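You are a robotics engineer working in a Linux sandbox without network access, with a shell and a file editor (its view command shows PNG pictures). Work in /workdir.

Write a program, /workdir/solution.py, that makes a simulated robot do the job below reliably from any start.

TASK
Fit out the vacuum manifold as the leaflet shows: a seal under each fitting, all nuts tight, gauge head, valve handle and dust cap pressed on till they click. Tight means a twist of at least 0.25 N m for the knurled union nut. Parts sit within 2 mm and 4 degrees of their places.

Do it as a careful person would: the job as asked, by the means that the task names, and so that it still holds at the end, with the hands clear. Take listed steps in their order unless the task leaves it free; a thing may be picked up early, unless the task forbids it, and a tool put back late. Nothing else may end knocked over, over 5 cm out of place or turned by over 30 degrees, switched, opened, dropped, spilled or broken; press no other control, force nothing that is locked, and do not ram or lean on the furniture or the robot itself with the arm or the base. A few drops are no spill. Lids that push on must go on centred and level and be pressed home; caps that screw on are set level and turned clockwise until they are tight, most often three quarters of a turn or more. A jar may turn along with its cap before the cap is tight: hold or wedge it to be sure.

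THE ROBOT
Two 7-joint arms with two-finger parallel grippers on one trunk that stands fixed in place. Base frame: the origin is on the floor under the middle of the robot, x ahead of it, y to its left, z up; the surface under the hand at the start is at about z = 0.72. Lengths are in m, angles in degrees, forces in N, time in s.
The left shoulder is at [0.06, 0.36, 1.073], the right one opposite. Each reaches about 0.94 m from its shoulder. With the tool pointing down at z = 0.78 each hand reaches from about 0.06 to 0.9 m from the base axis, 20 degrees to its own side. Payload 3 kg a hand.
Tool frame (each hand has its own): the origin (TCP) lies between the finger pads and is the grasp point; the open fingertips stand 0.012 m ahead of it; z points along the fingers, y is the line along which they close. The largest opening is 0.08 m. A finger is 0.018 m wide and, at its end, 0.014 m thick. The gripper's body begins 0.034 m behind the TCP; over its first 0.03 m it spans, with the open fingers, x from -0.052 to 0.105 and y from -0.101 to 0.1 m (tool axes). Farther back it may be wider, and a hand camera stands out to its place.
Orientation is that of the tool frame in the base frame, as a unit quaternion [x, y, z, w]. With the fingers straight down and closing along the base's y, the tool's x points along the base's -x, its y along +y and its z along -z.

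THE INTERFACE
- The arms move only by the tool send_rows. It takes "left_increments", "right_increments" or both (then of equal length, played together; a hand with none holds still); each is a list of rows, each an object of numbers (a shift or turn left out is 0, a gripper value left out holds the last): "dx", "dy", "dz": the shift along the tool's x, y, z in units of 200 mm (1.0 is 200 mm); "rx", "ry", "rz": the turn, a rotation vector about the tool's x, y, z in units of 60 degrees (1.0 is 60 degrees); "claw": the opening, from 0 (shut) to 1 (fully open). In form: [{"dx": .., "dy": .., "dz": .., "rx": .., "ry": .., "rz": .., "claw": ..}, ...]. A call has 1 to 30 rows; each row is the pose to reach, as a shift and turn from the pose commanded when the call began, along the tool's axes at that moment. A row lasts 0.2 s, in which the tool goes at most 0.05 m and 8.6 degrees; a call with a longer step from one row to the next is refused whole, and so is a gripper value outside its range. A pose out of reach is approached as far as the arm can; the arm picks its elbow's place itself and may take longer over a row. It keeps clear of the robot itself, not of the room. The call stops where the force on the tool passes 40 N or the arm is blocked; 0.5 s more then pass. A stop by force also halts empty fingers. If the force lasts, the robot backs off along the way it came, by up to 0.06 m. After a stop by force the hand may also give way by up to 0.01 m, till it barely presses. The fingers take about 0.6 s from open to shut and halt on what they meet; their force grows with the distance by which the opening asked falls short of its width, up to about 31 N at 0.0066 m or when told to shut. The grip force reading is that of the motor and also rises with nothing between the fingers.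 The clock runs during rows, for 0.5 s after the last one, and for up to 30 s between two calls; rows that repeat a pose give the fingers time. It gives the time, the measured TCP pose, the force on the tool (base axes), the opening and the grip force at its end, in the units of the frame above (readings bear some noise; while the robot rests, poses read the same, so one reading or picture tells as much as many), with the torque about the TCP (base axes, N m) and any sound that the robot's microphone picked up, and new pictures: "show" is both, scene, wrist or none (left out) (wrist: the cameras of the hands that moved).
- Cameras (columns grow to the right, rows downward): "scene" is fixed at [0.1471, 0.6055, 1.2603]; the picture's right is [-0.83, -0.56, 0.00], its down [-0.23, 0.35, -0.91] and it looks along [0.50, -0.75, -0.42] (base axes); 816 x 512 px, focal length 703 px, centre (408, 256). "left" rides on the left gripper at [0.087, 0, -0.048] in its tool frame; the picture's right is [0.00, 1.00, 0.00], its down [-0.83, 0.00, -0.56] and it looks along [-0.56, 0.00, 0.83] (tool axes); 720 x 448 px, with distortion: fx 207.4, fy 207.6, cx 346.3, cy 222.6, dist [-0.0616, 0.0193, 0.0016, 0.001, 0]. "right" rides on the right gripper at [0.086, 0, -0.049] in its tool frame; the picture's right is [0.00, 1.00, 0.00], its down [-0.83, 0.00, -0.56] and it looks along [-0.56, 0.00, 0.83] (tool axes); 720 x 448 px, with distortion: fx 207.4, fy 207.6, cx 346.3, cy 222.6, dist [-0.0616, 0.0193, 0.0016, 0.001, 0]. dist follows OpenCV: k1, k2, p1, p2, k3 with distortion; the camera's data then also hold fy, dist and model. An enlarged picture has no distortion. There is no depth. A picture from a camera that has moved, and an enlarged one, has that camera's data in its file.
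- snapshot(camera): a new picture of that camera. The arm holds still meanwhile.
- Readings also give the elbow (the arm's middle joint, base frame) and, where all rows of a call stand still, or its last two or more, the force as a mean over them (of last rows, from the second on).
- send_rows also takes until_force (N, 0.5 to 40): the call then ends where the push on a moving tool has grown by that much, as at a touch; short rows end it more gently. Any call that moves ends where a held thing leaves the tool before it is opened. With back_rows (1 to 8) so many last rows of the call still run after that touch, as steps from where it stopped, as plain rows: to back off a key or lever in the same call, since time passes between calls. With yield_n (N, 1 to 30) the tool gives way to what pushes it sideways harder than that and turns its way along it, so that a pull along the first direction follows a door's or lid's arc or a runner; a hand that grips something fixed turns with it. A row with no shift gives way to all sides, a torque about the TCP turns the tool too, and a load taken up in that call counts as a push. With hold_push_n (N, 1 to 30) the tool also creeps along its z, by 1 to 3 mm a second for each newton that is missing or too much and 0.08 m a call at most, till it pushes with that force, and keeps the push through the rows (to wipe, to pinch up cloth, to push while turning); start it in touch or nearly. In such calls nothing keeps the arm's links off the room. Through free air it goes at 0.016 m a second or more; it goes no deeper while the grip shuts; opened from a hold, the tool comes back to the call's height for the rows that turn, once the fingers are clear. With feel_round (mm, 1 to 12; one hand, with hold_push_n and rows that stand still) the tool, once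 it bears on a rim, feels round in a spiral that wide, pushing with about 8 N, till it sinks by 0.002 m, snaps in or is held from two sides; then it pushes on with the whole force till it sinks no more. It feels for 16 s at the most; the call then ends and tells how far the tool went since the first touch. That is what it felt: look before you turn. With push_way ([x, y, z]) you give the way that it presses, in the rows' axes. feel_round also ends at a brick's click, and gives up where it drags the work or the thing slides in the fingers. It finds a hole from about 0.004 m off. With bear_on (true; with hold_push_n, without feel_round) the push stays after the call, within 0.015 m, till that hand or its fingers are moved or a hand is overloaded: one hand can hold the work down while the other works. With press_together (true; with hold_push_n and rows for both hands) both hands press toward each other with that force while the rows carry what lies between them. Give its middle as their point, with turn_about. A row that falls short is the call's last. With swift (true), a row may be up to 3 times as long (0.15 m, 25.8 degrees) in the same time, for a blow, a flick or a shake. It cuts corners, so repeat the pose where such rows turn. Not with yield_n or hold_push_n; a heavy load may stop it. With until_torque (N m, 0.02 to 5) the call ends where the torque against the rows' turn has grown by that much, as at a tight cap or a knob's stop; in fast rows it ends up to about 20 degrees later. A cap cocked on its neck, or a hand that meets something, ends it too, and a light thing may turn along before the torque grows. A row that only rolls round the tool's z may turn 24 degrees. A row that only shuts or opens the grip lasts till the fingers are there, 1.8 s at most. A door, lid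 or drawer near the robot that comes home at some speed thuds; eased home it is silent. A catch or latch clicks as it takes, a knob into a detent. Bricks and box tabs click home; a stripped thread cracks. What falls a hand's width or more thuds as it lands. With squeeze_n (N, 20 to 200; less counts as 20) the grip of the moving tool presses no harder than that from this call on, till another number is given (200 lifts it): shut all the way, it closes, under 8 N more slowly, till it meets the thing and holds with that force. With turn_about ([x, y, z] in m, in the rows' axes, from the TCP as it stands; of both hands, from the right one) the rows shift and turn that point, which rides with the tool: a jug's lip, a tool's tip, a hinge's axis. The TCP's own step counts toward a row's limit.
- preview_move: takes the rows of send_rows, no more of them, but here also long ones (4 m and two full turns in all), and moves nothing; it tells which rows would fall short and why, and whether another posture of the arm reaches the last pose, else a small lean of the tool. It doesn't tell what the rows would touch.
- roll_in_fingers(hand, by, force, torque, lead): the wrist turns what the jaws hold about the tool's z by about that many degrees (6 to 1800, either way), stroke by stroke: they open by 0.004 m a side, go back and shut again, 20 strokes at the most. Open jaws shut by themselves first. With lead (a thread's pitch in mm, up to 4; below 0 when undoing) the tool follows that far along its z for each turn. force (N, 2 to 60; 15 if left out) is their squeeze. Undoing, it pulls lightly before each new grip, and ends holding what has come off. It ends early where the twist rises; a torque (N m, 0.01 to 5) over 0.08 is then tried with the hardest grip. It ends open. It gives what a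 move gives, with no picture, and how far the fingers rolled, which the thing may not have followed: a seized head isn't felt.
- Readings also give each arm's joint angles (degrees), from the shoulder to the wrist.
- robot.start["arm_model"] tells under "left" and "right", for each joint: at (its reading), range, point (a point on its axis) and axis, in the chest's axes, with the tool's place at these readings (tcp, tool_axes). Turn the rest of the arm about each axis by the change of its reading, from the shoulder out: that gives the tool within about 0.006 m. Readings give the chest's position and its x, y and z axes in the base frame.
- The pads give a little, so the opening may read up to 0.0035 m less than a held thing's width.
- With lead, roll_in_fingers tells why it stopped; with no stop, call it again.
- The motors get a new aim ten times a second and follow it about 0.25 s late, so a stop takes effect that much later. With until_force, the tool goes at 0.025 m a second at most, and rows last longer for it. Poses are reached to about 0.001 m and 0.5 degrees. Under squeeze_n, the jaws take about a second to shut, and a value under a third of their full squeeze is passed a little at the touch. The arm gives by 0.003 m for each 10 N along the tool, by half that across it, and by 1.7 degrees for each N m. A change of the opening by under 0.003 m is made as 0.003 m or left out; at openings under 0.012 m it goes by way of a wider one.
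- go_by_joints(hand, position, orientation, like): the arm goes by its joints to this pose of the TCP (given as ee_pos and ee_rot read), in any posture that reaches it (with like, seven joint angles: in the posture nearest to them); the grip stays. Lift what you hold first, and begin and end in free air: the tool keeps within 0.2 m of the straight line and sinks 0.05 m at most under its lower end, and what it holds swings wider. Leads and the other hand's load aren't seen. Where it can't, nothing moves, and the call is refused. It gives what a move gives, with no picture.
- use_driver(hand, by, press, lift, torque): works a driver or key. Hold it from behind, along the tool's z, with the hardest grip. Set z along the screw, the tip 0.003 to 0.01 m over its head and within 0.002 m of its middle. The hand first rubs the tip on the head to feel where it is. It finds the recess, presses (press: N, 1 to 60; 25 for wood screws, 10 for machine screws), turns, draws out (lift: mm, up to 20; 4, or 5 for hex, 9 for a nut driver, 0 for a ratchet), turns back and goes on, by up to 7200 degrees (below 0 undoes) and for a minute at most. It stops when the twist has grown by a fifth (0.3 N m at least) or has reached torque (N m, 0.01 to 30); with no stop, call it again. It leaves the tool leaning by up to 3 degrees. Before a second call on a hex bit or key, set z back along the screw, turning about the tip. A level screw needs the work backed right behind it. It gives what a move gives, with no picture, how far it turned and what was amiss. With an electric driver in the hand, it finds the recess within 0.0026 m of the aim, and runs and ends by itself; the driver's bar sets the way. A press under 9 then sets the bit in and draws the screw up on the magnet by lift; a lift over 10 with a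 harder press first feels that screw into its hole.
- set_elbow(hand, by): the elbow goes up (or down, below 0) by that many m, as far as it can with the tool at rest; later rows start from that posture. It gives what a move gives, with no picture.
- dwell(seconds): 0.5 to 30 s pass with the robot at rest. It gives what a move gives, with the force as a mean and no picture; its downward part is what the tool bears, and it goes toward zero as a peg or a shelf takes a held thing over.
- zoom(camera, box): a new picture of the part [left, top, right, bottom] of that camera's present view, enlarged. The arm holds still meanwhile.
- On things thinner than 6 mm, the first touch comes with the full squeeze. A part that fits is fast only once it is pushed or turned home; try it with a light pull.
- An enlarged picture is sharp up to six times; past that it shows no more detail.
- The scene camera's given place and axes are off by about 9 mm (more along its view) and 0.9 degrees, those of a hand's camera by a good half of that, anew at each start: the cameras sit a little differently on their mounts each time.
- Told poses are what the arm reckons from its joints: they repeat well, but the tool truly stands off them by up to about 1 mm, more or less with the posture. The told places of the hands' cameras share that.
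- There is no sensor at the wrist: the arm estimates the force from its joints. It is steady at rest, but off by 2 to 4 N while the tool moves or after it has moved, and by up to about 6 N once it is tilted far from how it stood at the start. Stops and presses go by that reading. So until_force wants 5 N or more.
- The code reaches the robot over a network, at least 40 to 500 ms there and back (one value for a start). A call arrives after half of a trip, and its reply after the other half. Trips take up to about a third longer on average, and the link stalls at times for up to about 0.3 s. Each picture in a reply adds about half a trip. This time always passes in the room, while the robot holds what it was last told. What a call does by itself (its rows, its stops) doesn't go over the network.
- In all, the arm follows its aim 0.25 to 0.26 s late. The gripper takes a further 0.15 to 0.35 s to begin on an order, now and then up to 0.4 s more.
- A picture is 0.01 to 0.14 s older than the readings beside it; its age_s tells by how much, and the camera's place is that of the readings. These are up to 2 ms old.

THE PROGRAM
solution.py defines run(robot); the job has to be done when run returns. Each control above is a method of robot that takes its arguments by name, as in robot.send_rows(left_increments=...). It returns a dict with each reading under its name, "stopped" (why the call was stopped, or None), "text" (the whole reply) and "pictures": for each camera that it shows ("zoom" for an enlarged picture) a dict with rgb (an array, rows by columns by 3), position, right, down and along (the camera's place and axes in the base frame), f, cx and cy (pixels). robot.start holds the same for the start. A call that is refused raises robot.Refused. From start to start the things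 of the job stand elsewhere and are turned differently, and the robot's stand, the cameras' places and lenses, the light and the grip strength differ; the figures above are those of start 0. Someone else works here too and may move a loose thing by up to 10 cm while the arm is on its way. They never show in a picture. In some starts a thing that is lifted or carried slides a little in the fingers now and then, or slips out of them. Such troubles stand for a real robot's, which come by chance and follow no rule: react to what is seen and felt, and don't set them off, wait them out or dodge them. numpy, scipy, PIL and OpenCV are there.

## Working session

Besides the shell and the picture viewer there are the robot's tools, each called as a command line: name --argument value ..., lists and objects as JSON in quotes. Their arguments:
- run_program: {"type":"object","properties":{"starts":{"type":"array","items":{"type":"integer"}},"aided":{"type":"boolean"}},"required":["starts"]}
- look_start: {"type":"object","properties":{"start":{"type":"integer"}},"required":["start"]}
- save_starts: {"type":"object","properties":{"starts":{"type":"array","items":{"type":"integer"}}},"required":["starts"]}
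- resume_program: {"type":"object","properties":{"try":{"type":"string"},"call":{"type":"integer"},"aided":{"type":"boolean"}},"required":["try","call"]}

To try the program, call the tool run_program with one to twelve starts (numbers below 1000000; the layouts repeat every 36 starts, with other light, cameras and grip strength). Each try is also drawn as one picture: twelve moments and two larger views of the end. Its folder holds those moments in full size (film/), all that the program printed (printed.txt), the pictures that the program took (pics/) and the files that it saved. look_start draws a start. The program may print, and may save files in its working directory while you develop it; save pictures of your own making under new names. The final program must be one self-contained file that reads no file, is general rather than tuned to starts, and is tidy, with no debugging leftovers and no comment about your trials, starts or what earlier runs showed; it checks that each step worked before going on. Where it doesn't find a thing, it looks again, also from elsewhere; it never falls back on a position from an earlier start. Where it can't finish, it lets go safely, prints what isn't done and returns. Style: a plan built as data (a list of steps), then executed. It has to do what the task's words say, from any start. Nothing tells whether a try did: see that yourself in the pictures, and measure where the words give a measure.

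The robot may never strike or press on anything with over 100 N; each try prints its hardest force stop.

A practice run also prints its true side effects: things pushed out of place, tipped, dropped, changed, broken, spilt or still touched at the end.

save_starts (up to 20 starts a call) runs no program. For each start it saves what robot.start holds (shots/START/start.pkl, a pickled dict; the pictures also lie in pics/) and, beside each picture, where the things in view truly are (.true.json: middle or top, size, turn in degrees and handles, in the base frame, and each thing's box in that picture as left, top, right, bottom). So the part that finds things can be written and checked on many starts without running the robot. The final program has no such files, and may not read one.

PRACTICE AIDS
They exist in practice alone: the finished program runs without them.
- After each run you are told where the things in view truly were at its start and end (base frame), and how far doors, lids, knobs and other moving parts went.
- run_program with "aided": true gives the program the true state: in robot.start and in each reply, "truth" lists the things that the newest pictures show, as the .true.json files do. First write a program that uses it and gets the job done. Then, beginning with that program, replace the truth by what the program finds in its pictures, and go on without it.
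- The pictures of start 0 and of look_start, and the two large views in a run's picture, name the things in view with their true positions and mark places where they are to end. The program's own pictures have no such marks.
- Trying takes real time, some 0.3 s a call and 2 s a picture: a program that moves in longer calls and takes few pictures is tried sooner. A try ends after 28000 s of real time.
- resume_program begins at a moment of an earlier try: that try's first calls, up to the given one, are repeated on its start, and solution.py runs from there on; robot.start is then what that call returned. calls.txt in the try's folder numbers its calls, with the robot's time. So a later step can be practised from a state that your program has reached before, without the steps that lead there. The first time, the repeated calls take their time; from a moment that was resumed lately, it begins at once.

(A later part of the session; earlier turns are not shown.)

```bash
cd /workdir && cat src/e_arm.py src/f_choice.py
```

```text
# ---------------------------------------------------------------- the arms

# Boxes round the hand in its own frame, in mm: x from and to, y from and to, z from and to.
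PALM = [(-21, 21, -103, 103, -44, -34), (-27, 27, -103, 103, -75, -44)]
BODY = [(-32, 32, -103, 103, -105, -75), (-53, -25, -22, 22, -84, -44), (90, 103, -16, 16, -56, -49), (77, 110, -16, 16, -83, -56),
        (55, 80, -8, 8, -90, -66), (30, 55, -8, 8, -100, -78), (-43, 43, -43, 43, -250, -107), (-40, 40, -88, -43, -146, -110),
        (-12, 12, 43, 100, -126, -115)]
WRIST = lattice((AHEAD, 0.048, 0.012), (LEFT, 0.108, 0.012)) - 0.052 * UP
FLANGE_BACK, WRIST_ASIDE, STRETCH = 0.207, 0.088, 0.7194
FULL_OPENING = 0.08
HEADROOM = 15 * MM


def fingers(opening):
    half = opening / MM / 2
    return [(-9, 9, half, half + 14.5, -6, 12), (-9, 9, -half - 14.5, -half, -6, 12),
            (-10.5, 10.5, half, half + 27, -34, -6), (-10.5, 10.5, -half - 27, -half, -34, -6)]


@functools.lru_cache(maxsize=64)
def hull(opening):
    """Points on those faces of the hand that can look down."""
    faces = []
    for boxes, step in ((fingers(opening), 3), (PALM + BODY, 7)):
        for box in boxes:
            xs, ys, zs = (np.linspace(low, high, int((high - low) / step) + 2) for low, high in zip(box[::2], box[1::2]))
            faces += [np.stack(np.meshgrid(*face), axis=-1).reshape(-1, 3) for face in ((xs, ys, zs[-1:]), (xs[[0, -1]], ys, zs))]
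    return np.vstack(faces) * MM


@dataclass
class Pose:
    """A pose of the tool with a level closing line. With no yaw the camera looks ahead; a lean brings the camera down."""
    point: np.ndarray
    yaw: float = 0.0
    lean: float = 0.0

    def axes(self):
        ahead, cos, sin = bearing(self.yaw), np.cos(np.radians(self.lean)), np.sin(np.radians(self.lean))
        return np.column_stack([-cos * ahead - sin * UP, [-ahead[1], ahead[0], 0], sin * ahead - cos * UP])

    def shifted(self, shift):
        return Pose(self.point + shift, self.yaw, self.lean)

    def raised(self, height):
        return self.shifted(height * UP)

    def line_to(self, goal, step, turn):
        """The poses after this one on the way to the goal, at most a step and a turn apart."""
        count = max(np.linalg.norm(goal.point - self.point) / step, np.hypot(goal.yaw - self.yaw, goal.lean - self.lean) / turn)
        return [Pose(self.point + t * (goal.point - self.point), self.yaw + t * (goal.yaw - self.yaw),
                     self.lean + t * (goal.lean - self.lean)) for t in np.linspace(0, 1, int(count) + 2)[1:]]


class Arm:
    """One arm with its gripper and camera. It keeps the pose that it aims at, its readings, and what it holds."""

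    def __init__(self, robot, side):
        self.robot, self.side, self.sign = robot, side, 1 if side == "left" else -1
        self.shoulder = np.array(robot.start["chest position"]) + [0.06, 0.36 * self.sign, 0]
        self.home = Pose(np.array([0.36, 0.48 * self.sign, TABLE + 0.33]))
        self.camera, self.lens = Camera(), robot.start["pictures"][side]
        self.load = self.held = None  # the part in the fingers, and its fit in the tool's frame
        self.clicked = False
        self.pose = Pose(np.zeros(3))
        self.note(robot.start)
        self.take_stand()
        self.eye = (np.array(self.lens["position"]) - self.point) @ self.axes
        self.eye_axes = self.axes.T @ np.column_stack([self.lens[k] for k in ("right", "down", "along")])

    def note(self, reply):
        self.point = np.array(reply[f"{self.side}_ee_pos"])
        self.axes = Rotation.from_quat(reply[f"{self.side}_ee_rot"]).as_matrix()
        self.force, self.torque = np.array(reply[f"{self.side}_force"]), np.array(reply[f"{self.side}_torque"])
        self.opening = reply[f"{self.side}_opening"]

    def take_stand(self):
        """Reckon the next rows from where the tool is read to be."""
        yaw = np.degrees(np.arctan2(-self.axes[0, 1], self.axes[1, 1]))
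        lean = np.degrees(np.arctan2(-self.axes[2, 0], -self.axes[2, 2]))
        self.pose = Pose(self.point, self.pose.yaw + (yaw - self.pose.yaw + 180) % 360 - 180, lean)
        self.origin = self.point, self.axes

    # What the arm can do

    def wrist(self, pose):
        along = pose.axes[:, 2]
        flange = pose.point - FLANGE_BACK * along
        inward = self.shoulder - flange
        return flange + WRIST_ASIDE * unit(inward - (inward @ along) * along)

    def slack(self, pose):
        """How far the arm is from full stretch."""
        return STRETCH - float(np.linalg.norm(self.wrist(pose) - self.shoulder))

    def heading(self, point):
        return float(np.degrees(np.arctan2(*(point - self.shoulder)[1::-1])))

    def twist(self, pose):
        """How far the last joint is from the middle of its range."""
        return abs(pose.yaw - self.heading(self.wrist(pose)) + 45 * self.sign)

    def within_reach(self, pose, slack):
        return pose.shifted(min(0.0, self.slack(pose) - slack) * bearing(self.heading(pose.point)))

    def points(self, pose, opening):
        """Points on the underside of hand and wrist."""
        wrist = self.wrist(pose)
        return np.vstack([pose.point + hull(round(opening, 3)) @ pose.axes.T, wrist + WRIST @ spin(self.heading(wrist) * UP).T])

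    def reaches(self, *poses):
        """Whether the robot itself finds a way through the poses."""
        way = []
        for start, goal in zip((self.pose, *poses), poses):
            way += [self.within_reach(pose, 0.03) for pose in start.line_to(goal, 0.2, 60)[:-1]] + [goal]
        rows = self.rows(way)
        return "every row is in reach" in self.robot.preview_move(**{f"{self.side}_increments": rows})["text"]

    # Moving

    def rows(self, poses, opening=None):
        point, axes = self.origin
        rows, last = [], np.zeros(3)
        for pose in poses:
            turn = Rotation.from_matrix(axes.T @ pose.axes).as_rotvec(degrees=True)
            last = min((turn, turn - 360 * unit(turn + 1e-12)), key=lambda way: np.linalg.norm(way - last))
            row = dict(zip(("dx", "dy", "dz", "rx", "ry", "rz"), map(float, [*(pose.point - point) @ axes / 0.2, *last / 60])))
            rows.append(row if opening is None else {**row, "claw": min(1.0, opening / FULL_OPENING)})
        return rows

    def send(self, poses, opening=None, **options):
        """Play the poses as rows. Tells whether they ran to their end."""
        for first in range(0, len(poses), 30):
            chunk = poses[first:first + 30]
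            reply = self.robot.send_rows(**{f"{self.side}_increments": self.rows(chunk, opening)}, **options)
            self.note(reply)
            self.clicked |= "snap" in str(reply.get("heard"))
            if reply["stopped"]:
                self.pose = min(chunk, key=lambda pose: np.linalg.norm(pose.point - self.point) + np.linalg.norm(pose.axes - self.axes))
                self.take_stand()
            else:
                self.pose, self.origin = chunk[-1], (chunk[-1].point, chunk[-1].axes)
            if self.load and self.opening < 0.4 * self.load.kind.width * MM:
                part, self.load = self.load, None
                raise Lost(f"the {part.kind.name} slipped out of the {self.side} hand", self.point)
            if reply["stopped"]:
                return False
        return True

    def follow(self, poses, opening=None):
        """Go through free air."""
        step, rows = 0.03 if self.load else 0.045, [self.pose]
        for pose in poses:
            rows += rows[-1].line_to(pose, step, 8)
        if not self.send(rows[1:], opening):
            raise Trouble(f"the {self.side} arm was stopped on its way")
        if np.linalg.norm(self.point - self.pose.point) > 8 * MM:
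            self.take_stand()

    def aim(self, pose, within=0.5 * MM):
        """Go a short way and make up for what the arm falls short."""
        for _ in range(3):
            if np.linalg.norm(self.point - pose.point) < within and np.linalg.norm(self.axes - pose.axes) < 0.012:
                return
            self.take_stand()
            self.follow([pose])
        if np.linalg.norm(self.point - pose.point) > 3 * MM:
            raise Trouble(f"the {self.side} arm does not get to its place")

    def feel(self, pose, force, step=5 * MM):
        """Go slowly toward a pose. Tells whether the tool touched something."""
        return not self.send(self.pose.line_to(pose, step, 2), until_force=force)

    def travel(self, goal, relief, opening=None):
        """Go up, across and down to the goal, no higher than the relief calls for."""
        width = max(self.opening, opening or 0)
        poses = [self.within_reach(pose, 3 * MM) for pose in (self.pose, *self.pose.line_to(goal, 0.01, 2.6))]
        lifts = []
        for pose in poses:
            points = self.points(pose, width)
            if self.load:
                fit = self.held.carried(pose.point, pose.axes)
                points = np.vstack([points, fit.shape.surface(fit.base, fit.axis)[::7]])
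            lifts.append(max(0.0, HEADROOM - relief.gap(points)))
        poses = [pose.raised(lift) for pose, lift in zip(poses, maximum_filter1d(lifts, 9))]
        if lifts[0] > 0:
            self.follow([poses[0]])
        self.follow([*poses[3:-1:3], poses[-1], poses[-1], goal], opening)

    def grip(self):
        self.send([self.pose], 0.0)

    def release(self, opening):
        self.load = None
        self.send([self.pose], opening)

    # Looking

    def screen(self):
        """Tells which points the fingers and the palm hide, as they stand now."""
        boxes = np.array(fingers(self.opening) + PALM) * MM
        lows, highs, point, axes = boxes[:, None, ::2] - MM, boxes[:, None, 1::2] + MM, self.point, self.axes

        def hides(points, eye):
            start, run = (eye - point) @ axes, (points - eye) @ axes + 1e-12
            ends = (lows - start) / run, (highs - start) / run
            return np.any(np.minimum(*ends).max(axis=2) < np.minimum(np.maximum(*ends).min(axis=2), 1), axis=0)
        return hides

    def look(self, point, span):
        """An enlarged picture round a point that shows about so much from top to bottom."""
        local = ((point - self.point) @ self.axes - self.eye) @ self.eye_axes
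        flat = local[:2] / max(local[2], 0.02)
        middle = flat * (1 + self.lens["dist"][0] * min(flat @ flat, 2)) * self.lens["f"] + [self.lens["cx"], self.lens["cy"]]
        size = np.array(self.lens["rgb"].shape[1::-1])
        half = size / 2 * np.clip(self.lens["f"] * span / np.linalg.norm(local) / size[1], 1 / 6, 0.6)
        middle = np.clip(middle, half, size - half)
        reply = self.robot.zoom(camera=self.side, box=[int(round(edge)) for edge in (*(middle - half), *(middle + half))])
        return View(reply["pictures"]["zoom"], self.camera, [self.screen()])


# ---------------------------------------------------------------- choosing poses

YAWS = np.arange(-240.0, 241, 10)
LEANS = (0, 10, -10, 20, -20, 28, -28, 36, -36, -44)
PAD_SPOTS = [np.array([x, 0, z]) * MM for z in (3, 6, 9) for x in (0, 3, -3, 6, -6)]
DETOUR_COST = 1.5


@dataclass
class Choice:
    cost: float
    arm: Arm
    pose: Pose
    opening: float
    held: Fit = None
    rest: Fit = None  # how the part comes to rest, if it is put down on the table


def cheapest(choices):
    return min(filter(None, choices), key=lambda choice: choice.cost, default=None)


def upright_lean(held):
    """The lean of the tool at which a held part stands upright."""
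    return float(np.degrees(np.arctan2(-held.axis[0], -held.axis[2])))


class Room:
    """The room for a hand at some things of its own: it may come close to those, and keeps a margin from the others."""

    GRADES = ((1.5 * MM, 3 * MM, 1.5), (4 * MM, 5 * MM, 0.4), (9 * MM, 5 * MM, 0.0))  # margin, play of each finger, cost

    def __init__(self, others, own=(), whim=0.0):
        close = Relief(fits=own).widened(MM).heights
        wide = [(others.widened(margin).heights, margin) for margin, _, _ in self.GRADES]
        self.reliefs = [Relief(np.maximum(close, heights + (heights > TABLE + MM) * margin / 2)) for heights, margin in wide]
        self.whim, self.dice = whim, np.random.default_rng(round(1000 * whim))

    def strain(self, arm, pose):
        """What a pose costs for being awkward."""
        slack, twist = arm.slack(pose), arm.twist(pose)
        if slack < 2 * MM or twist > 150:
            return np.inf
        return (abs(pose.lean) / 25 + abs(pose.yaw) / 600 + 0.4 * (twist / 150) ** 4 + 0.6 * max(0.0, 1 - slack / 0.02)
                + self.whim * self.dice.random())

    def grade(self, arm, pose, width):
        """What a pose costs for being cramped, and the opening that there is room for."""
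        found = np.inf, None
        for relief, (_, play, cost) in zip(self.reliefs, self.GRADES):
            if relief.gap(arm.points(pose, width + 2 * play)) < 1.5 * MM:
                break
            found = cost, width + 2 * play
        return found

    def pose_for(self, arm, held, centre, lean, width, yaws=YAWS, track=()):
        """The best pose with this lean that has a held part's centre at a point, and that can go on along a track of shifts."""
        poses = [Pose(centre - Pose(centre, yaw, lean).axes @ held.centre, yaw, lean) for yaw in yaws]
        found = None
        for strain, pose in sorted(((self.strain(arm, pose), pose) for pose in poses), key=lambda pair: pair[0]):
            if strain >= (found.cost if found else np.inf):
                break
            cost, opening = self.grade(arm, pose, width)
            for shift in track:
                if cost < np.inf:
                    cost = max(cost, self.grade(arm, pose.shifted(shift), width)[0], self.strain(arm, pose.shifted(shift)) - strain)
            if cost < np.inf:
                found = cheapest([found, Choice(strain + cost, arm, pose, opening, held)])
        return found

    def seating(self, arm, kind, held, seat, spare=2 * MM, **options):
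        """The best pose that has a held part on its seat, but for a last bit to spare."""
        lean = upright_lean(held)
        found = abs(lean) < 37 and self.pose_for(arm, held, seat.centre + spare * UP, lean, kind.width * MM, **options)
        return replace(found, pose=found.pose.raised(-spare)) if found else None

    def setting_down(self, arm, kind, held, spot):
        """The best pose that stands a held part on a spot of the table or, if the wrist cannot, lays it there."""
        choices = []
        for tilt in (0, kind.lying, -kind.lying):
            wanted = (upright_lean(held) + tilt + 180) % 360 - 180
            lean = float(np.clip(wanted, -44, 30))
            axis = Pose(spot, 0, lean).axes @ held.axis
            centre = spot + (kind.shape.lift(axis) + kind.shape.middle * axis[2] + 2 * MM) * UP
            found = abs(lean - wanted) < 17 and self.pose_for(arm, held, centre, lean, kind.width * MM)
            if found:
                axis = unit(Pose(spot, found.pose.yaw, wanted).axes @ held.axis) if tilt else UP
                rest = Fit(kind.shape, spot + kind.shape.lift(axis) * UP - kind.shape.middle * axis * [1, 1, 0], axis)
                cost = found.cost + DETOUR_COST * (1 + 2 * bool(tilt)) + abs(lean - wanted) / 10
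                choices.append(replace(found, cost=cost, pose=found.pose.raised(-2 * MM), rest=rest))
        return cheapest(choices)


def grips(part):
    """The ways to hold a part, the plainest first: a cost, the part in the tool's frame, the lean and the yaws that give it."""
    axis, groups = np.sign(part.fit.axis[2]) * UP, [YAWS]
    if abs(part.fit.axis[2]) < 0.985:
        axis = part.fit.axis
        heading = np.degrees(np.arctan2(axis[1], axis[0]))
        groups = [heading + np.array([-360, 0, 360]), heading + np.array([-180, 180])]
    found = []
    for yaws, lean, (rank, hold), spot in itertools.product(groups, LEANS, enumerate(part.kind.holds), PAD_SPOTS):
        along = axis @ Pose(spot, yaws[0], lean).axes
        cost = 0.1 * rank + 12 * (spot[0] / 0.03) ** 2 + 25 * (spot[2] - 3 * MM)
        found.append((cost, Fit(part.kind.shape, spot - hold * MM * along, along), lean, yaws))
    return sorted(found, key=lambda grip: grip[0] + abs(grip[2]) / 25)


def carries(arms, part, room, endings):
    """Ways to take a part and get rid of it again, the best first. Each ending gives a choice for an arm and a grip, or None."""
    found = []
    for cost, held, lean, yaws in grips(part):
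        if len(found) > 4 and cost + abs(lean) / 25 > found[0][0]:
            break
        for arm in arms:
            take = room.pose_for(arm, held, part.fit.centre, lean, part.kind.width * MM, yaws)
            give = take and cheapest(ending(arm, held) for ending in endings)
            if give:
                found.append((cost + take.cost + give.cost, take, give))
                found.sort(key=lambda way: way[0])
    return found


def sweeps(arms, room, nut, top):
    """The runs of poses in which a hand can turn a nut clockwise with its palm over the fitting's top, the best first."""
    found = []
    for arm, lean in itertools.product(arms, (5, *LEANS[:7])):
        slant = np.radians(abs(lean))
        tips = max(nut.base[2] + 14 * MM, top + (6 * np.tan(slant) - 46 / np.cos(slant)) * MM)
        middle = np.array([*nut.base[:2], tips])
        poses = [Pose(middle - 12 * MM * Pose(middle, yaw, lean).axes[:, 2], yaw, lean) for yaw in np.arange(240.0, -241, -6)]
        free = [arm.slack(pose) > 4 * MM and arm.twist(pose) < 135 and room.grade(arm, pose, NUT.width * MM)[0] < 1 for pose in poses]
        for usable, group in itertools.groupby(zip(free, poses), key=lambda pair: pair[0]):
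            run = [pose for _, pose in group]
            if usable and len(run) > 6:
                found.append((abs(lean) / 10 + 40 / len(run), arm, run))
    return [(arm, run) for _, arm, run in sorted(found, key=lambda way: way[0])]


def tracks(arms, relief, seal):
    """Free straight tracks along the table that end where a hand can well take the seal, the shortest first."""
    room, floor, found = Room(relief), relief.widened(19 * MM), []
    plain = [(held, lean) for cost, held, lean, _ in grips(seal) if held.centre[2] > 8 * MM and abs(lean) <= 20]
    for way in bearing(np.arange(0, 360, 7.5)):
        track = np.arange(1, 41)[:, None] * 0.01 * way
        heights = floor.at(seal.fit.base + track)
        free = (heights < TABLE + 7 * MM) & (heights <= np.minimum.accumulate(np.append(floor.at(seal.fit.base), heights))[1:])
        for count in range(3, int(np.cumprod(free).sum()) + 1, 3):
            end = seal.fit.centre + track[count - 1]
            takes = (room.pose_for(arm, held, end, lean, SEAL.width * MM, YAWS[::2]) for held, lean in plain for arm in arms)
            if heights[count - 1] < TABLE + MM and any(take and take.cost < 1.5 for take in takes):
                found.append(track[:count])
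                break
    return sorted(found, key=len)
```

```bash
cd /workdir && cat src/g_job.py
```

```text
# ---------------------------------------------------------------- the job

TILES = [np.array([x, y, TABLE]) for y, xs in ((-0.5, (0.45, 0.65, 0.87)), (-0.19, (0.87, 0.65, 0.45)), (0.12, (0.45, 0.65, 0.87)))
         for x in xs]
SURE = 0.3            # the score at which a close fit is believed
TIGHT = 0.33          # N m
LABELS = ("GAUGE", "VENT", "PUMP", "SPARE")


class Job:
    def __init__(self, robot):
        self.arms = self.right, self.left = Arm(robot, "right"), Arm(robot, "left")
        self.bench = self.table = None
        self.suspect = None  # where a part was last lost
        self.whim = 0.0      # grows with each failure of a step, so that it is tried another way

    # Getting about

    def overhead(self):
        if self.bench:
            return self.bench.relief().widened(HEADROOM)
        return Relief(np.full(Relief.SIZE, TABLE + 0.2))

    def park(self, arm):
        if np.linalg.norm(arm.pose.point - arm.home.point) > 0.02:
            arm.travel(arm.home, self.overhead())

    def bring(self, arm, pose, opening=None):
        self.park(self.left if arm is self.right else self.right)
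        arm.travel(pose, self.overhead(), opening)

    def bring_over(self, arm, point, height, turn):
        """Bring a hand's camera to where it sees a point well."""
        yaw = turn + (arm.heading(point) if turn % 180 else 0)
        pose = arm.within_reach(Pose(point + height * UP - 0.025 * bearing(yaw), yaw), 0.02)
        self.bring(arm, pose.raised(max(0.0, HEADROOM - self.overhead().gap(arm.points(pose, FULL_OPENING)))), FULL_OPENING)

    def overlook(self, spots, turn=0):
        """Pictures of the table round the spots, from high up."""
        views = []
        for spot in spots:
            arm = self.left if spot[1] > 0.05 else self.right
            self.bring_over(arm, spot, 0.33, -turn * arm.sign)
            views.append(arm.look(spot, 0.4))
        return views

    # Finding things

    def survey(self):
        """Find the manifold, learn how the cameras sit, and find the parts."""
        views = self.overlook([tile + self.whim * np.array([-0.1, 0.1, 0]) for tile in TILES])
        for arm in self.arms:
            arm.camera.table = np.median([view.logs(1.0)[::4, ::4] for view in views if view.camera is arm.camera], axis=(0, 1, 2))
        ports = find_ports([view for view in views if view.camera is self.right.camera])
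        if ports is None:
            raise Trouble("the manifold is not to be seen")
        self.bench = Bench(ports, views)
        for arm, pair in ((self.left, ports[:2]), (self.right, ports[1:3])):
            close = []
            for height, turn in ((0.17, 1), (0.09, -70), (0.09, 1), (0.09, 70)):
                self.bring_over(arm, pair.mean(axis=0), height, turn)
                close.append(arm.look(pair.mean(axis=0), 0.13))
            ports = calibrate(close, ports)
        for view in views:
            view.remount(view.camera.mount)
        self.bench = Bench(ports, views)
        self.recognise(views)
        self.bench.note_strangers(views)
        self.table = Delaunay([point[:2] for point in (*ports, *(part.fit.base for part in self.bench.loose()))])

    def recognise(self, views):
        for upright in (True, True, False):
            if self.bench.missing():
                identify(self.bench, views, upright)

    def search(self):
        """Look for what is missing: round the place where it was lost, then all over, each from two sides."""
        near = [] if self.suspect is None else [self.suspect]
        for spots, turn in ((near, 0), (near, 180), (TILES, 0), (TILES, 180)):
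            if spots and self.bench.missing():
                views = self.overlook(spots, turn)
                self.recheck(views)
                self.recognise(views)
        self.bench.mistaken *= not self.bench.missing()
        self.suspect = None

    def recheck(self, views):
        """Forget the places of loose parts that the pictures no longer show there."""
        for part in self.bench.loose():
            showing = [view for view in views if view.shows(part.fit.centre, 30)]
            screens = [self.bench.relief([part], strange=0).screen]
            fits = [locate(view, part.fit, level(3 * MM), screens=screens) for view in showing]
            if fits and max(fit.share for fit in fits) > 0.6 and best(fits).score < 0.22:
                part.fit = None

    def inspect(self, arm, part):
        """Look closely at a loose part."""
        shape, old = part.kind.shape, part.fit
        view = arm.look(old.centre, max(2 * shape.radius, shape.height) + 30 * MM)
        screens = [self.bench.relief([part], strange=0).screen]
        fit = locate(view, old, level(10 * MM), [] if abs(old.axis[2]) > 0.985 else [8 * UP], screens)
        free = locate(view, fit, [*level(2 * MM), 3 * MM * UP], 4 * np.array(across(fit.axis)), screens)
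        fit = free if free.score > 1.25 * fit.score else fit
        if fit.score < SURE or part.kind.likeness(view.tint(fit, screens)) < 0.2:
            self.bench.mistaken.append(old)
            part.fit = None
            raise Lost(f"the {part.kind.name} is not where it was", old.centre)
        part.fit = fit

    def measure_load(self, arm):
        """See how the held part sits in the fingers."""
        shape, (x, y, z) = arm.held.shape, arm.axes.T
        guess = arm.held.carried(arm.point, arm.axes)
        view = arm.look(guess.centre, np.hypot(2 * shape.radius, shape.height) + 12 * MM)
        fit = locate(view, guess, [4 * MM * x, 0.7 * MM * y, 4 * MM * z], [2.5 * y])
        for turn in (0, -12, 12, -24, 24):
            if fit.score < SURE + 0.1:
                fit = best([fit, locate(view, guess.turned(spin(turn * y) @ guess.axis), [12 * MM * x, MM * y, 12 * MM * z], [4 * y])])
        if fit.score < SURE:
            raise Trouble(f"the {arm.load.kind.name} is not to be made out in the fingers")
        arm.held = fit.within(arm.point, arm.axes)
        return fit

    def confirm(self, arm, port):
        """See that the topmost part on a port sits where it should. If not, it counts as loose or lost."""
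        stack = self.bench.stacks[port]
        part = stack.pop()
        seat = part.fit
        view = arm.look(seat.centre, np.hypot(2 * seat.shape.radius, seat.shape.height) + 20 * MM)
        screens = [self.bench.pile(port).screen, self.bench.relief([*stack, part], strange=0).screen]
        fit = locate(view, seat, [*level(1.5 * MM), 5 * MM * UP], [2.5 * AHEAD, 2.5 * LEFT], screens)
        if fit.score < SURE:
            part.fit, part.fast = None, False
            raise Lost(f"the {part.kind.name} is not on port {LABELS[port]}", seat.base)
        if np.linalg.norm(fit.centre - seat.centre) > 2.5 * MM or angle_between(fit.axis, UP) > 4:
            part.fit, part.fast = fit, False
            raise Trouble(f"the {part.kind.name} sits askew on port {LABELS[port]}")
        stack.append(part)

    # Carrying things

    def room_at(self, part, strange=0.075, more=()):
        own = [part] + [other for stack in self.bench.stacks for other in stack if apart(other.fit.base, part.fit.base) < 0.02]
        return Room(self.bench.relief(own, strange, more), [other.fit for other in own], self.whim)

    def room_on(self, port, coming, leaving=()):
        stack = self.bench.stacks[port]
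        return Room(self.bench.relief([*stack, *leaving]), [part.fit for part in stack] + coming, self.whim)

    def free_spot(self, near, leaving=()):
        """A spot of the table in easy reach of both hands, with room round it."""
        grid = Relief.grid(5).astype(float)
        taken = self.bench.relief(leaving).heights[::5, ::5] > TABLE + MM
        room = cv2.distanceTransform((~taken).astype(np.uint8), cv2.DIST_L2, 5) * 5 * MM
        strain = sum(np.maximum(np.abs(apart(grid, arm.shoulder) - 0.58) - 0.17, 0) for arm in self.arms)
        cramp = np.maximum(0.14 - (grid - self.bench.ports[0]) @ self.bench.front, 0)
        worth = np.minimum(room, 0.08) - strain - cramp - 0.05 * apart(grid, near) - (self.table.find_simplex(grid[..., :2]) < 0)
        return grid[np.unravel_index(worth.argmax(), worth.shape)]

    def aside(self, part):
        """An ending that puts a part down on a free spot."""
        spot, room = self.free_spot(part.fit.base, [part]), Room(self.bench.relief([part]), whim=self.whim)
        return lambda arm, held: room.setting_down(arm, part.kind, held, spot)

    def plan_carry(self, part, endings):
        """How to take a part and how to be rid of it. None if no hand gets at it."""
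        for strange in (0.075, 0.02):
            for _, take, give in carries(self.arms, part, self.room_at(part, strange), endings)[:12]:
                self.park(self.left if take.arm is self.right else self.right)
                if take.arm.reaches(take.pose.raised(0.1), take.pose, give.pose):
                    return take, give
        return None

    def pick(self, part, take):
        arm, planned = take.arm, part.fit
        top = planned.shape.surface(planned.base, planned.axis)[:, 2].max()
        hover = top + 12 * MM - arm.points(take.pose, take.opening)[:, 2].min()
        self.bring(arm, take.pose.raised(hover), take.opening)
        self.inspect(arm, part)
        if np.linalg.norm(part.fit.centre - planned.centre) > 4 * MM or angle_between(part.fit.axis, planned.axis) > 10:
            raise Trouble(f"the {part.kind.name} lies otherwise than it seemed")
        pose = take.pose.shifted(part.fit.centre - planned.centre)
        arm.aim(pose.raised(hover), 2 * MM)
        arm.take_stand()
        if arm.feel(pose, 10) and arm.point[2] > pose.point[2] + 2 * MM:
            self.suspect = np.array([*pose.point[:2], TABLE])
            part.fit = None
            raise Trouble(f"something is in the way of the {part.kind.name}")
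        arm.aim(pose, 0.8 * MM)
        arm.grip()
        arm.held, part.fit = part.fit.within(arm.point, arm.axes), None
        if not -6 < arm.opening / MM - part.kind.width < 4:
            arm.release(take.opening)
            raise Lost(f"the fingers did not close on the {part.kind.name}", pose.point)
        arm.held = Fit(arm.held.shape, arm.held.base - arm.held.centre[1] * LEFT, unit(arm.held.axis * [1, 0, 1]))
        arm.load = part
        arm.follow([pose.raised(8 * MM)])

    def set_down(self, give):
        arm, part = give.arm, give.arm.load
        self.bring(arm, give.pose.raised(20 * MM))
        arm.feel(give.pose.raised(-6 * MM), 7, 2 * MM)
        arm.release(give.opening)
        part.fit = give.rest
        arm.follow([arm.pose.raised(20 * MM)])

    def line_up(self, arm, give, room, pile, rise, screen):
        """Look at the held part and at the pile that it goes on, and give the pose that has its base so high over the pile's."""
        kind, hover = arm.load.kind, arm.pose.point[2] - give.pose.point[2]
        for _ in range(3):
            held = self.measure_load(arm)
            view = arm.look(pile.base + max(0.0, pile.shape.height - 22 * MM) * UP, pile.shape.height + 40 * MM)
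            seen = locate(view, pile, level(3 * MM), screens=[held.screen, screen])
            if seen.score < 0.22:
                raise Lost(f"what the {kind.name} goes on is not as it was left", pile.base)
            seat = Fit(kind.shape, seen.base + rise * UP, UP)
            before, give = give, (room.seating(arm, kind, arm.held, seat, 4 * MM, yaws=[give.pose.yaw])
                                  or room.seating(arm, kind, arm.held, seat, 4 * MM))
            if not give:
                raise Trouble(f"the {kind.name} has shifted too far in the fingers")
            if abs(give.pose.lean - before.pose.lean) + abs(give.pose.yaw - before.pose.yaw) < 5:
                break
            self.bring(arm, give.pose.raised(hover))
        return give

    def lower(self, arm, give, room, under, pile, rise):
        """Lower the held part onto a pile of parts, till its base is so high over the pile's."""
        shape, screen = arm.held.shape, self.bench.relief(under, strange=0).screen
        hover, engaged = pile.shape.height - rise + 12 * MM, shape.meets(pile.shape) - rise
        self.bring(arm, give.pose.raised(hover))
        for _ in range(4):
            give = self.line_up(arm, give, room, pile, rise, screen)
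            arm.follow([give.pose.raised(hover - 5 * MM)])
            arm.take_stand()
            if not arm.feel(give.pose.raised(engaged + 2.5 * MM), 9):
                arm.aim(give.pose.raised(engaged + 2.5 * MM))
                arm.feel(give.pose.raised(-4 * MM), 9, 2.5 * MM)
            if arm.point[2] < give.pose.point[2] + min(0.8 * engaged, 5 * MM):
                return give
            arm.follow([give.pose.raised(hover)])
        raise Trouble(f"the {arm.load.kind.name} does not go on")

    def mount(self, give, port):
        """Set the held part on a port."""
        arm, stack, pile = give.arm, self.bench.stacks[port], self.bench.pile(port)
        part, seat = arm.load, self.bench.seat(arm.load.kind, port)
        if apart(arm.point, seat.base) > 0.15:
            self.bring(arm, give.pose.shifted(0.08 * self.bench.front + (pile.shape.height + 12 * MM) * UP))
        arm.clicked = False
        give = self.lower(arm, give, self.room_on(port, [seat]), stack, pile, part.kind.seat * MM)
        arm.release(give.opening)
        part.fast = arm.clicked
        part.fit = self.bench.seat(part.kind, port, part.fast)
        stack.append(part)
        arm.follow([give.pose.raised(25 * MM)])
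        self.confirm(arm, port)

    def move(self, part, port=None):
        """Carry a part to a port, or to a better place from which to do so. Tells whether a hand got at it."""
        endings = [self.aside(part)]
        if port is not None:
            seat = self.bench.seat(part.kind, port)
            room = self.room_on(port, [seat], [part])
            endings.append(lambda arm, held: room.seating(arm, part.kind, held, seat))
        take, give = self.plan_carry(part, endings) or (None, None)
        if take:
            self.pick(part, take)
            if give.rest:
                self.set_down(give)
            else:
                self.mount(give, port)
        return bool(take)

    def draw_out(self, seal):
        """Slide a seal that no hand gets at to a better place, with the sensor tube set on it. Tells whether there was a way."""
        tube = next((part for part in self.bench.loose() if part.kind is SENSOR), None)
        if not tube or not self.move(tube):
            return False
        relief, rise = self.bench.relief([seal, tube]), (SENSOR.seat - SEAL.seat) * MM
        room, seat = Room(relief, whim=self.whim), Fit(SENSOR.shape, seal.fit.base + rise * UP, UP)
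        for track in tracks(self.arms, self.bench.relief([seal]), seal)[:8]:
            way = self.plan_carry(tube, [lambda arm, held: room.seating(arm, SENSOR, held, seat, 0, track=track)])
            if way:
                take, give = way
                arm = take.arm
                self.pick(tube, take)
                self.lower(arm, give, room, [seal], seal.fit, rise)
                start = arm.pose.raised(MM)
                arm.aim(start)
                arm.feel(start.shifted(track[-1]), 12)
                seal.fit = Fit(SEAL.shape, seal.fit.base + (arm.point - start.point) * [1, 1, 0], UP)
                arm.follow([arm.pose.raised(20 * MM)])
                self.put_away(arm)
                return True
        return False

    def put_away(self, arm):
        """Put what a hand holds down on a free spot."""
        give = Room(self.bench.relief()).setting_down(arm, arm.load.kind, arm.held, self.free_spot(arm.point))
        self.set_down(give)

    # The steps

    def clear_way(self):
        """Bring forward the parts that would be shut off by what is on the manifold when their turn comes."""
        for part in self.bench.loose():
            if part.fit and (part.fit.base - self.bench.ports[0]) @ self.bench.front < 0.12:
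                layers = 1 + max(kinds.index(part.kind) for kinds in PILES if part.kind in kinds)
                full = [self.bench.seat(kind, port) for port, kinds in enumerate(PILES) for kind in kinds[:layers]]
                now, later = (carries(self.arms, part, self.room_at(part, 0.02, more), [lambda arm, held: Choice(0, arm, None, 0)])
                              for more in ([], full))
                if now and (not later or later[0][0] > now[0][0] + DETOUR_COST):
                    self.move(part)

    def set_on(self, kind, port):
        if self.suspect is not None or not any(part.kind is kind for part in self.bench.loose()):
            self.search()
        parts = sorted((part for part in self.bench.loose() if part.kind is kind), key=lambda part: -part.fit.base @ self.bench.along)
        if not parts:
            raise Trouble(f"no {kind.name} is to be seen")
        part = next((part for part in parts if self.move(part, port)), None)
        if part is None:
            self.make_room(parts[0])
        elif not self.bench.fitted(kind, port):
            self.move(part, port)

    def make_room(self, part):
        """Take away the nearest of the parts round one that no hand gets at; or else draw it out."""
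        near = sorted((apart(other.fit.base, part.fit.base), index) for index, other in enumerate(self.bench.loose()) if other is not part)
        neighbours = [self.bench.loose()[index] for distance, index in near if distance < 0.13]
        alone = Room(self.bench.relief([part, *neighbours], 0.02), [part.fit])
        if carries(self.arms, part, alone, [lambda arm, held: Choice(0, arm, None, 0)]) and any(map(self.move, neighbours)):
            return
        if part.kind is not SEAL or not (self.draw_out(part) or any(map(self.move, neighbours))):
            raise Trouble(f"no hand gets at the {part.kind.name}")

    def tighten(self, kind, port):
        """Turn a nut clockwise, stroke by stroke, till it takes the twist that makes it tight."""
        nut, seat = self.bench.fitted(kind, port), self.bench.seat(kind, port, True)
        ways = sweeps(self.arms, Room(self.bench.relief(self.bench.stacks[port])), seat, PORT_TOP + self.bench.pile(port).shape.height)
        arm, run = next(((arm, run) for arm, run in ways if arm.reaches(run[0], run[len(run) // 2], run[-1])), (None, None))
        if not arm:
            raise Trouble(f"no hand can turn the nut on port {LABELS[port]}")
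        opening, pace = (kind.width + 10) * MM, 1 if run[0].lean else 3
        self.bring(arm, run[0].raised(12 * MM), opening)
        arm.aim(run[0].raised(12 * MM), MM)
        if arm.feel(run[0], 12) and arm.point[2] > run[0].point[2] + 2 * MM:
            raise Trouble(f"something is in the way of the nut on port {LABELS[port]}")
        turned, firm = 0.0, False
        while turned < 1500:
            arm.follow([run[0]])
            arm.grip()
            if firm:
                twists = []
                for pose in run[0].line_to(run[3], 1, 3.1):
                    arm.follow([pose])
                    twists.append(arm.torque[2])
                    if twists[-1] - min(twists[0], 0) > 2 * TIGHT:
                        break
                arm.release(opening)
                if max(twists) - arm.torque[2] > TIGHT:
                    break
                firm = False
            else:
                firm = not arm.send(run[::pace], until_torque=0.6)
                twist = arm.torque[2]
                arm.release(opening)
                firm |= twist - arm.torque[2] > TIGHT
            turned += max(run[0].yaw - arm.pose.yaw, 30)
            back = [pose for pose in run if pose.yaw > arm.pose.yaw - 3][::-pace]
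            arm.follow(back[:1])
            arm.send(back[1:])
        else:
            raise Trouble(f"the nut on port {LABELS[port]} does not get tight")
        nut.fit, nut.fast = seat, True
        arm.follow([arm.pose.raised(20 * MM)])
        self.confirm(arm, port)

    def press(self, kind, port):
        """Press a top down with the shut fingertips till it clicks."""
        part = self.bench.fitted(kind, port)
        room, choices = self.room_on(port, []), []
        for arm, lean in itertools.product(self.arms, LEANS[:7]):
            axis = UP @ Pose(UP, 0, lean).axes
            held = Fit(kind.shape, np.array([9 * np.sign(lean), 0, 12]) * MM - (kind.shape.height + 3 * MM) * axis, axis)
            choices.append(room.pose_for(arm, held, part.fit.centre, lean, 0.0))
        push = cheapest(choices)
        if not push:
            raise Trouble(f"no hand can press the {kind.name}")
        arm = push.arm
        self.bring(arm, push.pose.raised(10 * MM), 0.0)
        arm.aim(push.pose, MM)
        arm.clicked = False
        arm.feel(push.pose.raised(-0.03), 33, 1.2 * MM)
        arm.follow([push.pose.raised(20 * MM)], 0.05)
        if not arm.clicked:
            raise Trouble(f"the {kind.name} did not click")
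        part.fit, part.fast = self.bench.seat(kind, port, True), True
        self.confirm(arm, port)

    def recover(self):
        """Empty the hands and take them up out of the work."""
        for arm in self.arms:
            arm.take_stand()
            if arm.load:
                self.put_away(arm)


# ---------------------------------------------------------------- the plan

PILES = ((SEAL, SENSOR, NUT, HEAD), (SEAL, VALVE, NUT, HANDLE), (SEAL, BARB, NUT, CAP), (SEAL, STUB, NUT))


@dataclass(eq=False)
class Step:
    text: str
    action: callable
    kind: Kind = None
    port: int = None
    tried: bool = False

    def done(self, job):
        if self.kind is None:
            return self.tried
        part = job.bench and job.bench.fitted(self.kind, self.port)
        return bool(part) and (part.fast or self.action is Job.set_on)

    def do(self, job):
        self.action(job, *(() if self.kind is None else (self.kind, self.port)))
        self.tried = True


def plan():
    """The leaflet's steps: the seals, the fittings, the nuts, the tops."""
    steps = [Step("find the manifold and the parts", Job.survey), Step("clear the way", Job.clear_way)]
    for layer, finish in enumerate((None, None, ("tighten", Job.tighten), ("press home", Job.press))):
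        for port, pile in enumerate(PILES):
            if layer < len(pile):
                what = f"the {pile[layer].name} on port {LABELS[port]}"
                steps.append(Step(f"set {what}", Job.set_on, pile[layer], port))
                if finish:
                    steps.append(Step(f"{finish[0]} {what}", finish[1], pile[layer], port))
    return steps


def run(robot):
    job, steps, tries = Job(robot), plan(), Counter()
    while step := next((step for step in steps if not step.done(job)), None):
        tries[step] += 1
        if tries[step] > 8:
            break
        try:
            job.recover()
            job.whim = 0.2 * max(0, tries[step] - 2)
            step.do(job)
        except (Trouble, robot.Refused) as trouble:
            job.suspect = getattr(trouble, "near", job.suspect)
            print(f"Trying to {step.text}: {trouble}.")
    job.recover()
    for arm in job.arms:
        job.park(arm)
    undone = [step.text for step in steps if not step.done(job)]
    print("Not done: " + "; ".join(undone) + "." if undone else "The manifold is fitted out.")
```

```bash
cd /workdir && cat dev/trace.py mk.sh lg.sh && cat t12.py && ls runs && ls v | head -80
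```

```text
# ======== DEV TRACE
import time as _time, traceback as _tb
np.set_printoptions(precision=1, suppress=True, linewidth=200)
_SHORT={'centring seal':SEAL,'sensor tube':SENSOR,'brass vent valve':VALVE,'copper hose barb':BARB,'blue blanking stub':STUB,'knurled union nut':NUT,'green gauge head':HEAD,'black valve handle':HANDLE,'red dust cap':CAP}
_S=dict(t=0,truth=[],fits=[],pic=0,call=0)
def _log(*a): print('%6.1f'%_S['t'],*a,flush=True)
class _Robot:
    def __init__(s,r): s.r=r; s.start=r.start; s.Refused=r.Refused
    def __getattr__(s,n):
        def f(**k):
            r=getattr(s.r,n)(**k); _S['call']+=1
            if 'time' in r and r['time']: _S['t']=r['time']
            if n=='zoom':
                _S['pic']+=1; t=r.get('truth') or []
                _S['truth']=t.get('things',t) if isinstance(t,dict) else t
            if n=='preview_move' and 'every row is in reach' not in r['text']: _log('  preview:',r['text'][:260].replace('\n',' '))
            _S['r']=r
            return r
        return f
def _true(kind,c):
    o=[o for o in _S['truth'] if _SHORT.get(o['name']) is kind]
    if not o: return ''
    o=min(o,key=lambda o:np.linalg.norm(np.array(o['centre'])-c))
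    return 'err %s tilt %s'%((c-o['centre'])/MM,o['tilt'])
_locate=locate
def locate(*a,**k):
    f=_locate(*a,**k); _S['fits'].append(f); _S['fits']=_S['fits'][-9:]; return f
def _wrap(cls,name,after=None,before=None):
    g=getattr(cls,name)
    def f(*a,**k):
        if before: before(*a,**k)
        r=None
        try:
            r=g(*a,**k); return r
        finally:
            if after:
                try: after(r,*a,**k)
                except Exception: _tb.print_exc()
    setattr(cls,name,f)
def _send(r,arm,poses,opening=None,**o):
    R=_S['r']; e=(arm.point-poses[-1].point)/MM
    if R.get('stopped') or R.get('heard') or 'until_torque' in o or (len(poses)==1 and (opening is not None or 0<arm.opening<0.047 and not arm.load and arm.opening>0.042 and arm.point[2]>0.8)) or np.linalg.norm(e)>3:
        _log('    send',arm.side[0],'n%d'%len(poses),'z %.1f'%(arm.point[2]/MM),'yaw %.0f'%arm.pose.yaw,'e',e,'f',arm.force,'tz %.2f'%arm.torque[2],'w %.1f'%(arm.opening/MM),list(o),(R.get('stopped') or '')[:75],'HEARD '+str(R['heard']) if R.get('heard') else '')
_wrap(Arm,'send',_send)
def _d(c): return '%s y%.0f l%.0f c%.1f'%(c.arm.side[0],c.pose.yaw,c.pose.lean,c.cost)
_wrap(Job,'plan_carry',lambda r,j,p,e:_log(' carry',p.kind.name,p.fit.base/MM,'ax',p.fit.axis,(_d(r[0])+' > '+('ASIDE ' if r[1].rest else '')+_d(r[1])+' held %s'%(r[0].held.centre/MM)) if r else 'NONE','call',_S['call']))
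_wrap(Job,'inspect',lambda r,j,a,p:_log('  inspect #%d'%_S['pic'],['%.2f'%f.score for f in _S['fits'][-2:]],p.fit and (p.fit.base/MM,round(angle_between(p.fit.axis,UP))),_true(p.kind,_S['fits'][-2].centre)))
def _ml(r,j,a):
    f=r or _S['fits'][-1]; _log('  load #%d %.2f sh %.2f'%(_S['pic'],f.score,f.share),'moved',(a.held.centre-_S['h0'].centre)/MM,'turn %.1f'%(upright_lean(a.held)-upright_lean(_S['h0'])),_true(a.load.kind,f.centre))
_wrap(Job,'measure_load',_ml,lambda j,a:_S.update(h0=a.held))
_wrap(Job,'line_up',lambda r,j,a,g,ro,pile,*x:_log('  pile #%d %.2f sh %.2f'%(_S['pic'],_S['fits'][-1].score,_S['fits'][-1].share),(_S['fits'][-1].base-pile.base)/MM,r and 'seat z %.1f'%(r.pose.point[2]/MM)))
def _cf(r,j,a,port):
    f=_S['fits'][-1]; _log('  confirm #%d %.2f sh %.2f'%(_S['pic'],f.score,f.share),(f.centre-_S['c0'].fit0.centre)/MM,'tilt %.1f'%angle_between(f.axis,UP),_true(_S['c0'].kind,f.centre))
def _cf0(j,a,port): p=j.bench.stacks[port][-1]; p.fit0=p.fit; _S['c0']=p
_wrap(Job,'confirm',_cf,_cf0)
_wrap(Job,'survey',lambda r,j:_log(' survey',j.bench and (j.bench.ports[[0,3]]/MM).ravel(),[a.camera.mount*[1e3,1e3,1e3,10,10,10] for a in j.arms],'missing',j.bench and [p.kind.name for p in j.bench.missing()],'cpu %.0f'%_time.process_time()))
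_wrap(Job,'search',lambda r,j:_log(' searched; missing',[p.kind.name for p in j.bench.missing()],'pic',_S['pic']))
_wrap(Step,'do',None,lambda s,j:_log('STEP',s.text,'call',_S['call']))
_run=run
def run(robot):
    _run(_Robot(robot)); _log('END cpu %.0f'%_time.process_time())
#!/bin/sh
cd /workdir; cat src/*.py > solution.py; for f in "$@"; do cat dev/$f.py >> solution.py; done; python3 -m py_compile solution.py
#!/bin/sh
cut -c1-210 "$1"/printed.txt | sed "s/stopped in row \([0-9]*\) ([a-z]* hand): the force on the tool changed by as much.*/TOUCH \1/; s/stopped in row \([0-9]*\) ([a-z]* hand): the torque grew.*/TORQUE \1/; s/\['until_[a-z]*'\]//; s/\[\]//; s/  */ /g; s/\[ /[/g; s/array//g"
# offline planner test from truth
from vis import *
from truth import truth
import sys
class FakeRobot:
    def __init__(s,i): s.start=pickle.load(open(f'shots/{i}/start.pkl','rb'))
Arm.reaches=lambda s,*p: True
Job.park=lambda s,a: None
def make(i):
    B=pickle.load(open(f'v/bench{i}.pkl','rb')); j=Job(FakeRobot(i)); Bench.note_leaflets=lambda s,v:None
    b=j.bench=Bench(B['P'],[]); f=B['fixed'].copy()
    m=Relief(fits=[s[0].fit for s in b.stacks]).widened(2*MM).heights>TABLE+MM
    b.fixed=np.where(m,b.fixed,f)
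    for n,c,t in truth(i):
        p=next(p for p in b.missing() if p.kind is K[n]); p.fit=Fit(p.kind.shape,np.r_[c[:2],TABLE],UP)
    j.table=Delaunay([p[:2] for p in (*b.ports,*(q.fit.base for q in b.loose()))])
    return j
def desc(c): return '%s y%.0f l%.0f c%.1f'%(c.arm.side[0],c.pose.yaw,c.pose.lean,c.cost)
if __name__=='__main__':
  for i in [int(a) for a in sys.argv[1:]] or surveys():
    j=make(i); b=j.bench; out=[]; t0=time.time(); S={}
    def pick(part,take): take.arm.load=part; take.arm.held=take.held; part.fit=None; S['take']=take; take.arm.point=take.pose.point
    def note(give,tag):
        take=S['take']; part=give.arm.load
        if take.cost+give.cost>0.9: out.append(f'{part.kind.name.split()[-1]}: {desc(take)} > {tag} {desc(give)}')
    def set_down(give): note(give,'ASIDE'); give.arm.load.fit=give.rest; give.arm.load=None
    def mount(give,port): note(give,port); p=give.arm.load; p.fit=b.seat(p.kind,port); b.stacks[port].append(p); give.arm.load=None
    def lower(arm,give,*a): note(give,'ON SEAL'); arm.pose=give.pose; arm.point=give.pose.point
    def feel(s,pose,*a): out.append('drag %s'%((pose.point-s.point)*1000).round()); s.pose=pose; s.point=pose.point
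    j.pick,j.set_down,j.mount,j.lower=pick,set_down,mount,lower; Arm.feel=feel; Arm.aim=Arm.follow=lambda *a:None
    j.clear_way()
    for st in plan()[2:]:
        try:
            if st.action is Job.set_on:
                for k in range(4):
                    if not st.done(j): st.do(j)
                if not st.done(j): raise Trouble('4 moves')
            elif st.action is Job.tighten:
                seat=b.seat(NUT,st.port,True); w=sweeps(j.arms,Room(b.relief(b.stacks[st.port])),seat,PORT_TOP+b.pile(st.port).shape.height)
                if not w or w[0][1][0].lean: out.append('T%d %s l%d %d..%d'%(st.port,w[0][0].side[0],w[0][1][0].lean,w[0][1][0].yaw,w[0][1][-1].yaw) if w else 'T NONE')
                b.fitted(NUT,st.port).fit=seat
        except Trouble as e:
            out.append('FAIL '+str(e)); p=next(p for p in b.loose() if p.kind is st.kind); p.fit=b.seat(p.kind,st.port); b.stacks[st.port].append(p)
    print(i,'%.0fs'%(time.time()-t0),b.ports[0][:2].round(3),' | '.join(out),flush=True)
003_start7
004_start0
005_start0
006_start0
006_start1
006_start10
006_start11
006_start2
006_start3
006_start4
006_start5
006_start6
006_start7
006_start8
006_start9
007_start0
008_start14
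008_start17
008_start21
008_start22
008_start23
008_start24
008_start30
008_start31
008_start34
009_start0
010_start0
011_start0
012_start0
013_start0
014_start0
015_start0
016_start0
017_start0
017_start5
a.png
b.png
bench0.pkl
bench1.pkl
bench10.pkl
bench11.pkl
bench14.pkl
bench17.pkl
bench2.pkl
bench21.pkl
bench22.pkl
bench23.pkl
bench24.pkl
bench3.pkl
bench30.pkl
bench31.pkl
bench34.pkl
bench4.pkl
bench5.pkl
bench6.pkl
bench7.pkl
bench8.pkl
bench9.pkl
c.png
o1.txt
sheet0.png
sheet1.png
sheet2.png
```

View /workdir/start0/pics/000_scene.png

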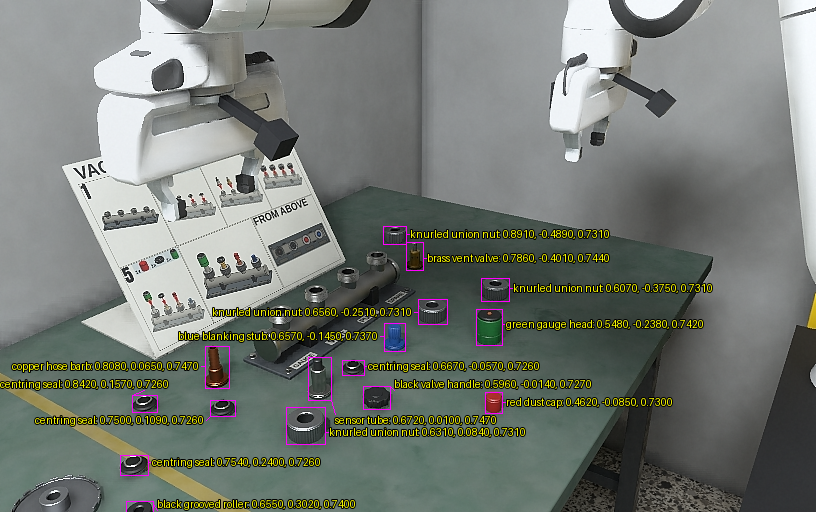

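```bash
cd /workdir && ./mk.sh trace && echo ok
```

```text
ok
```

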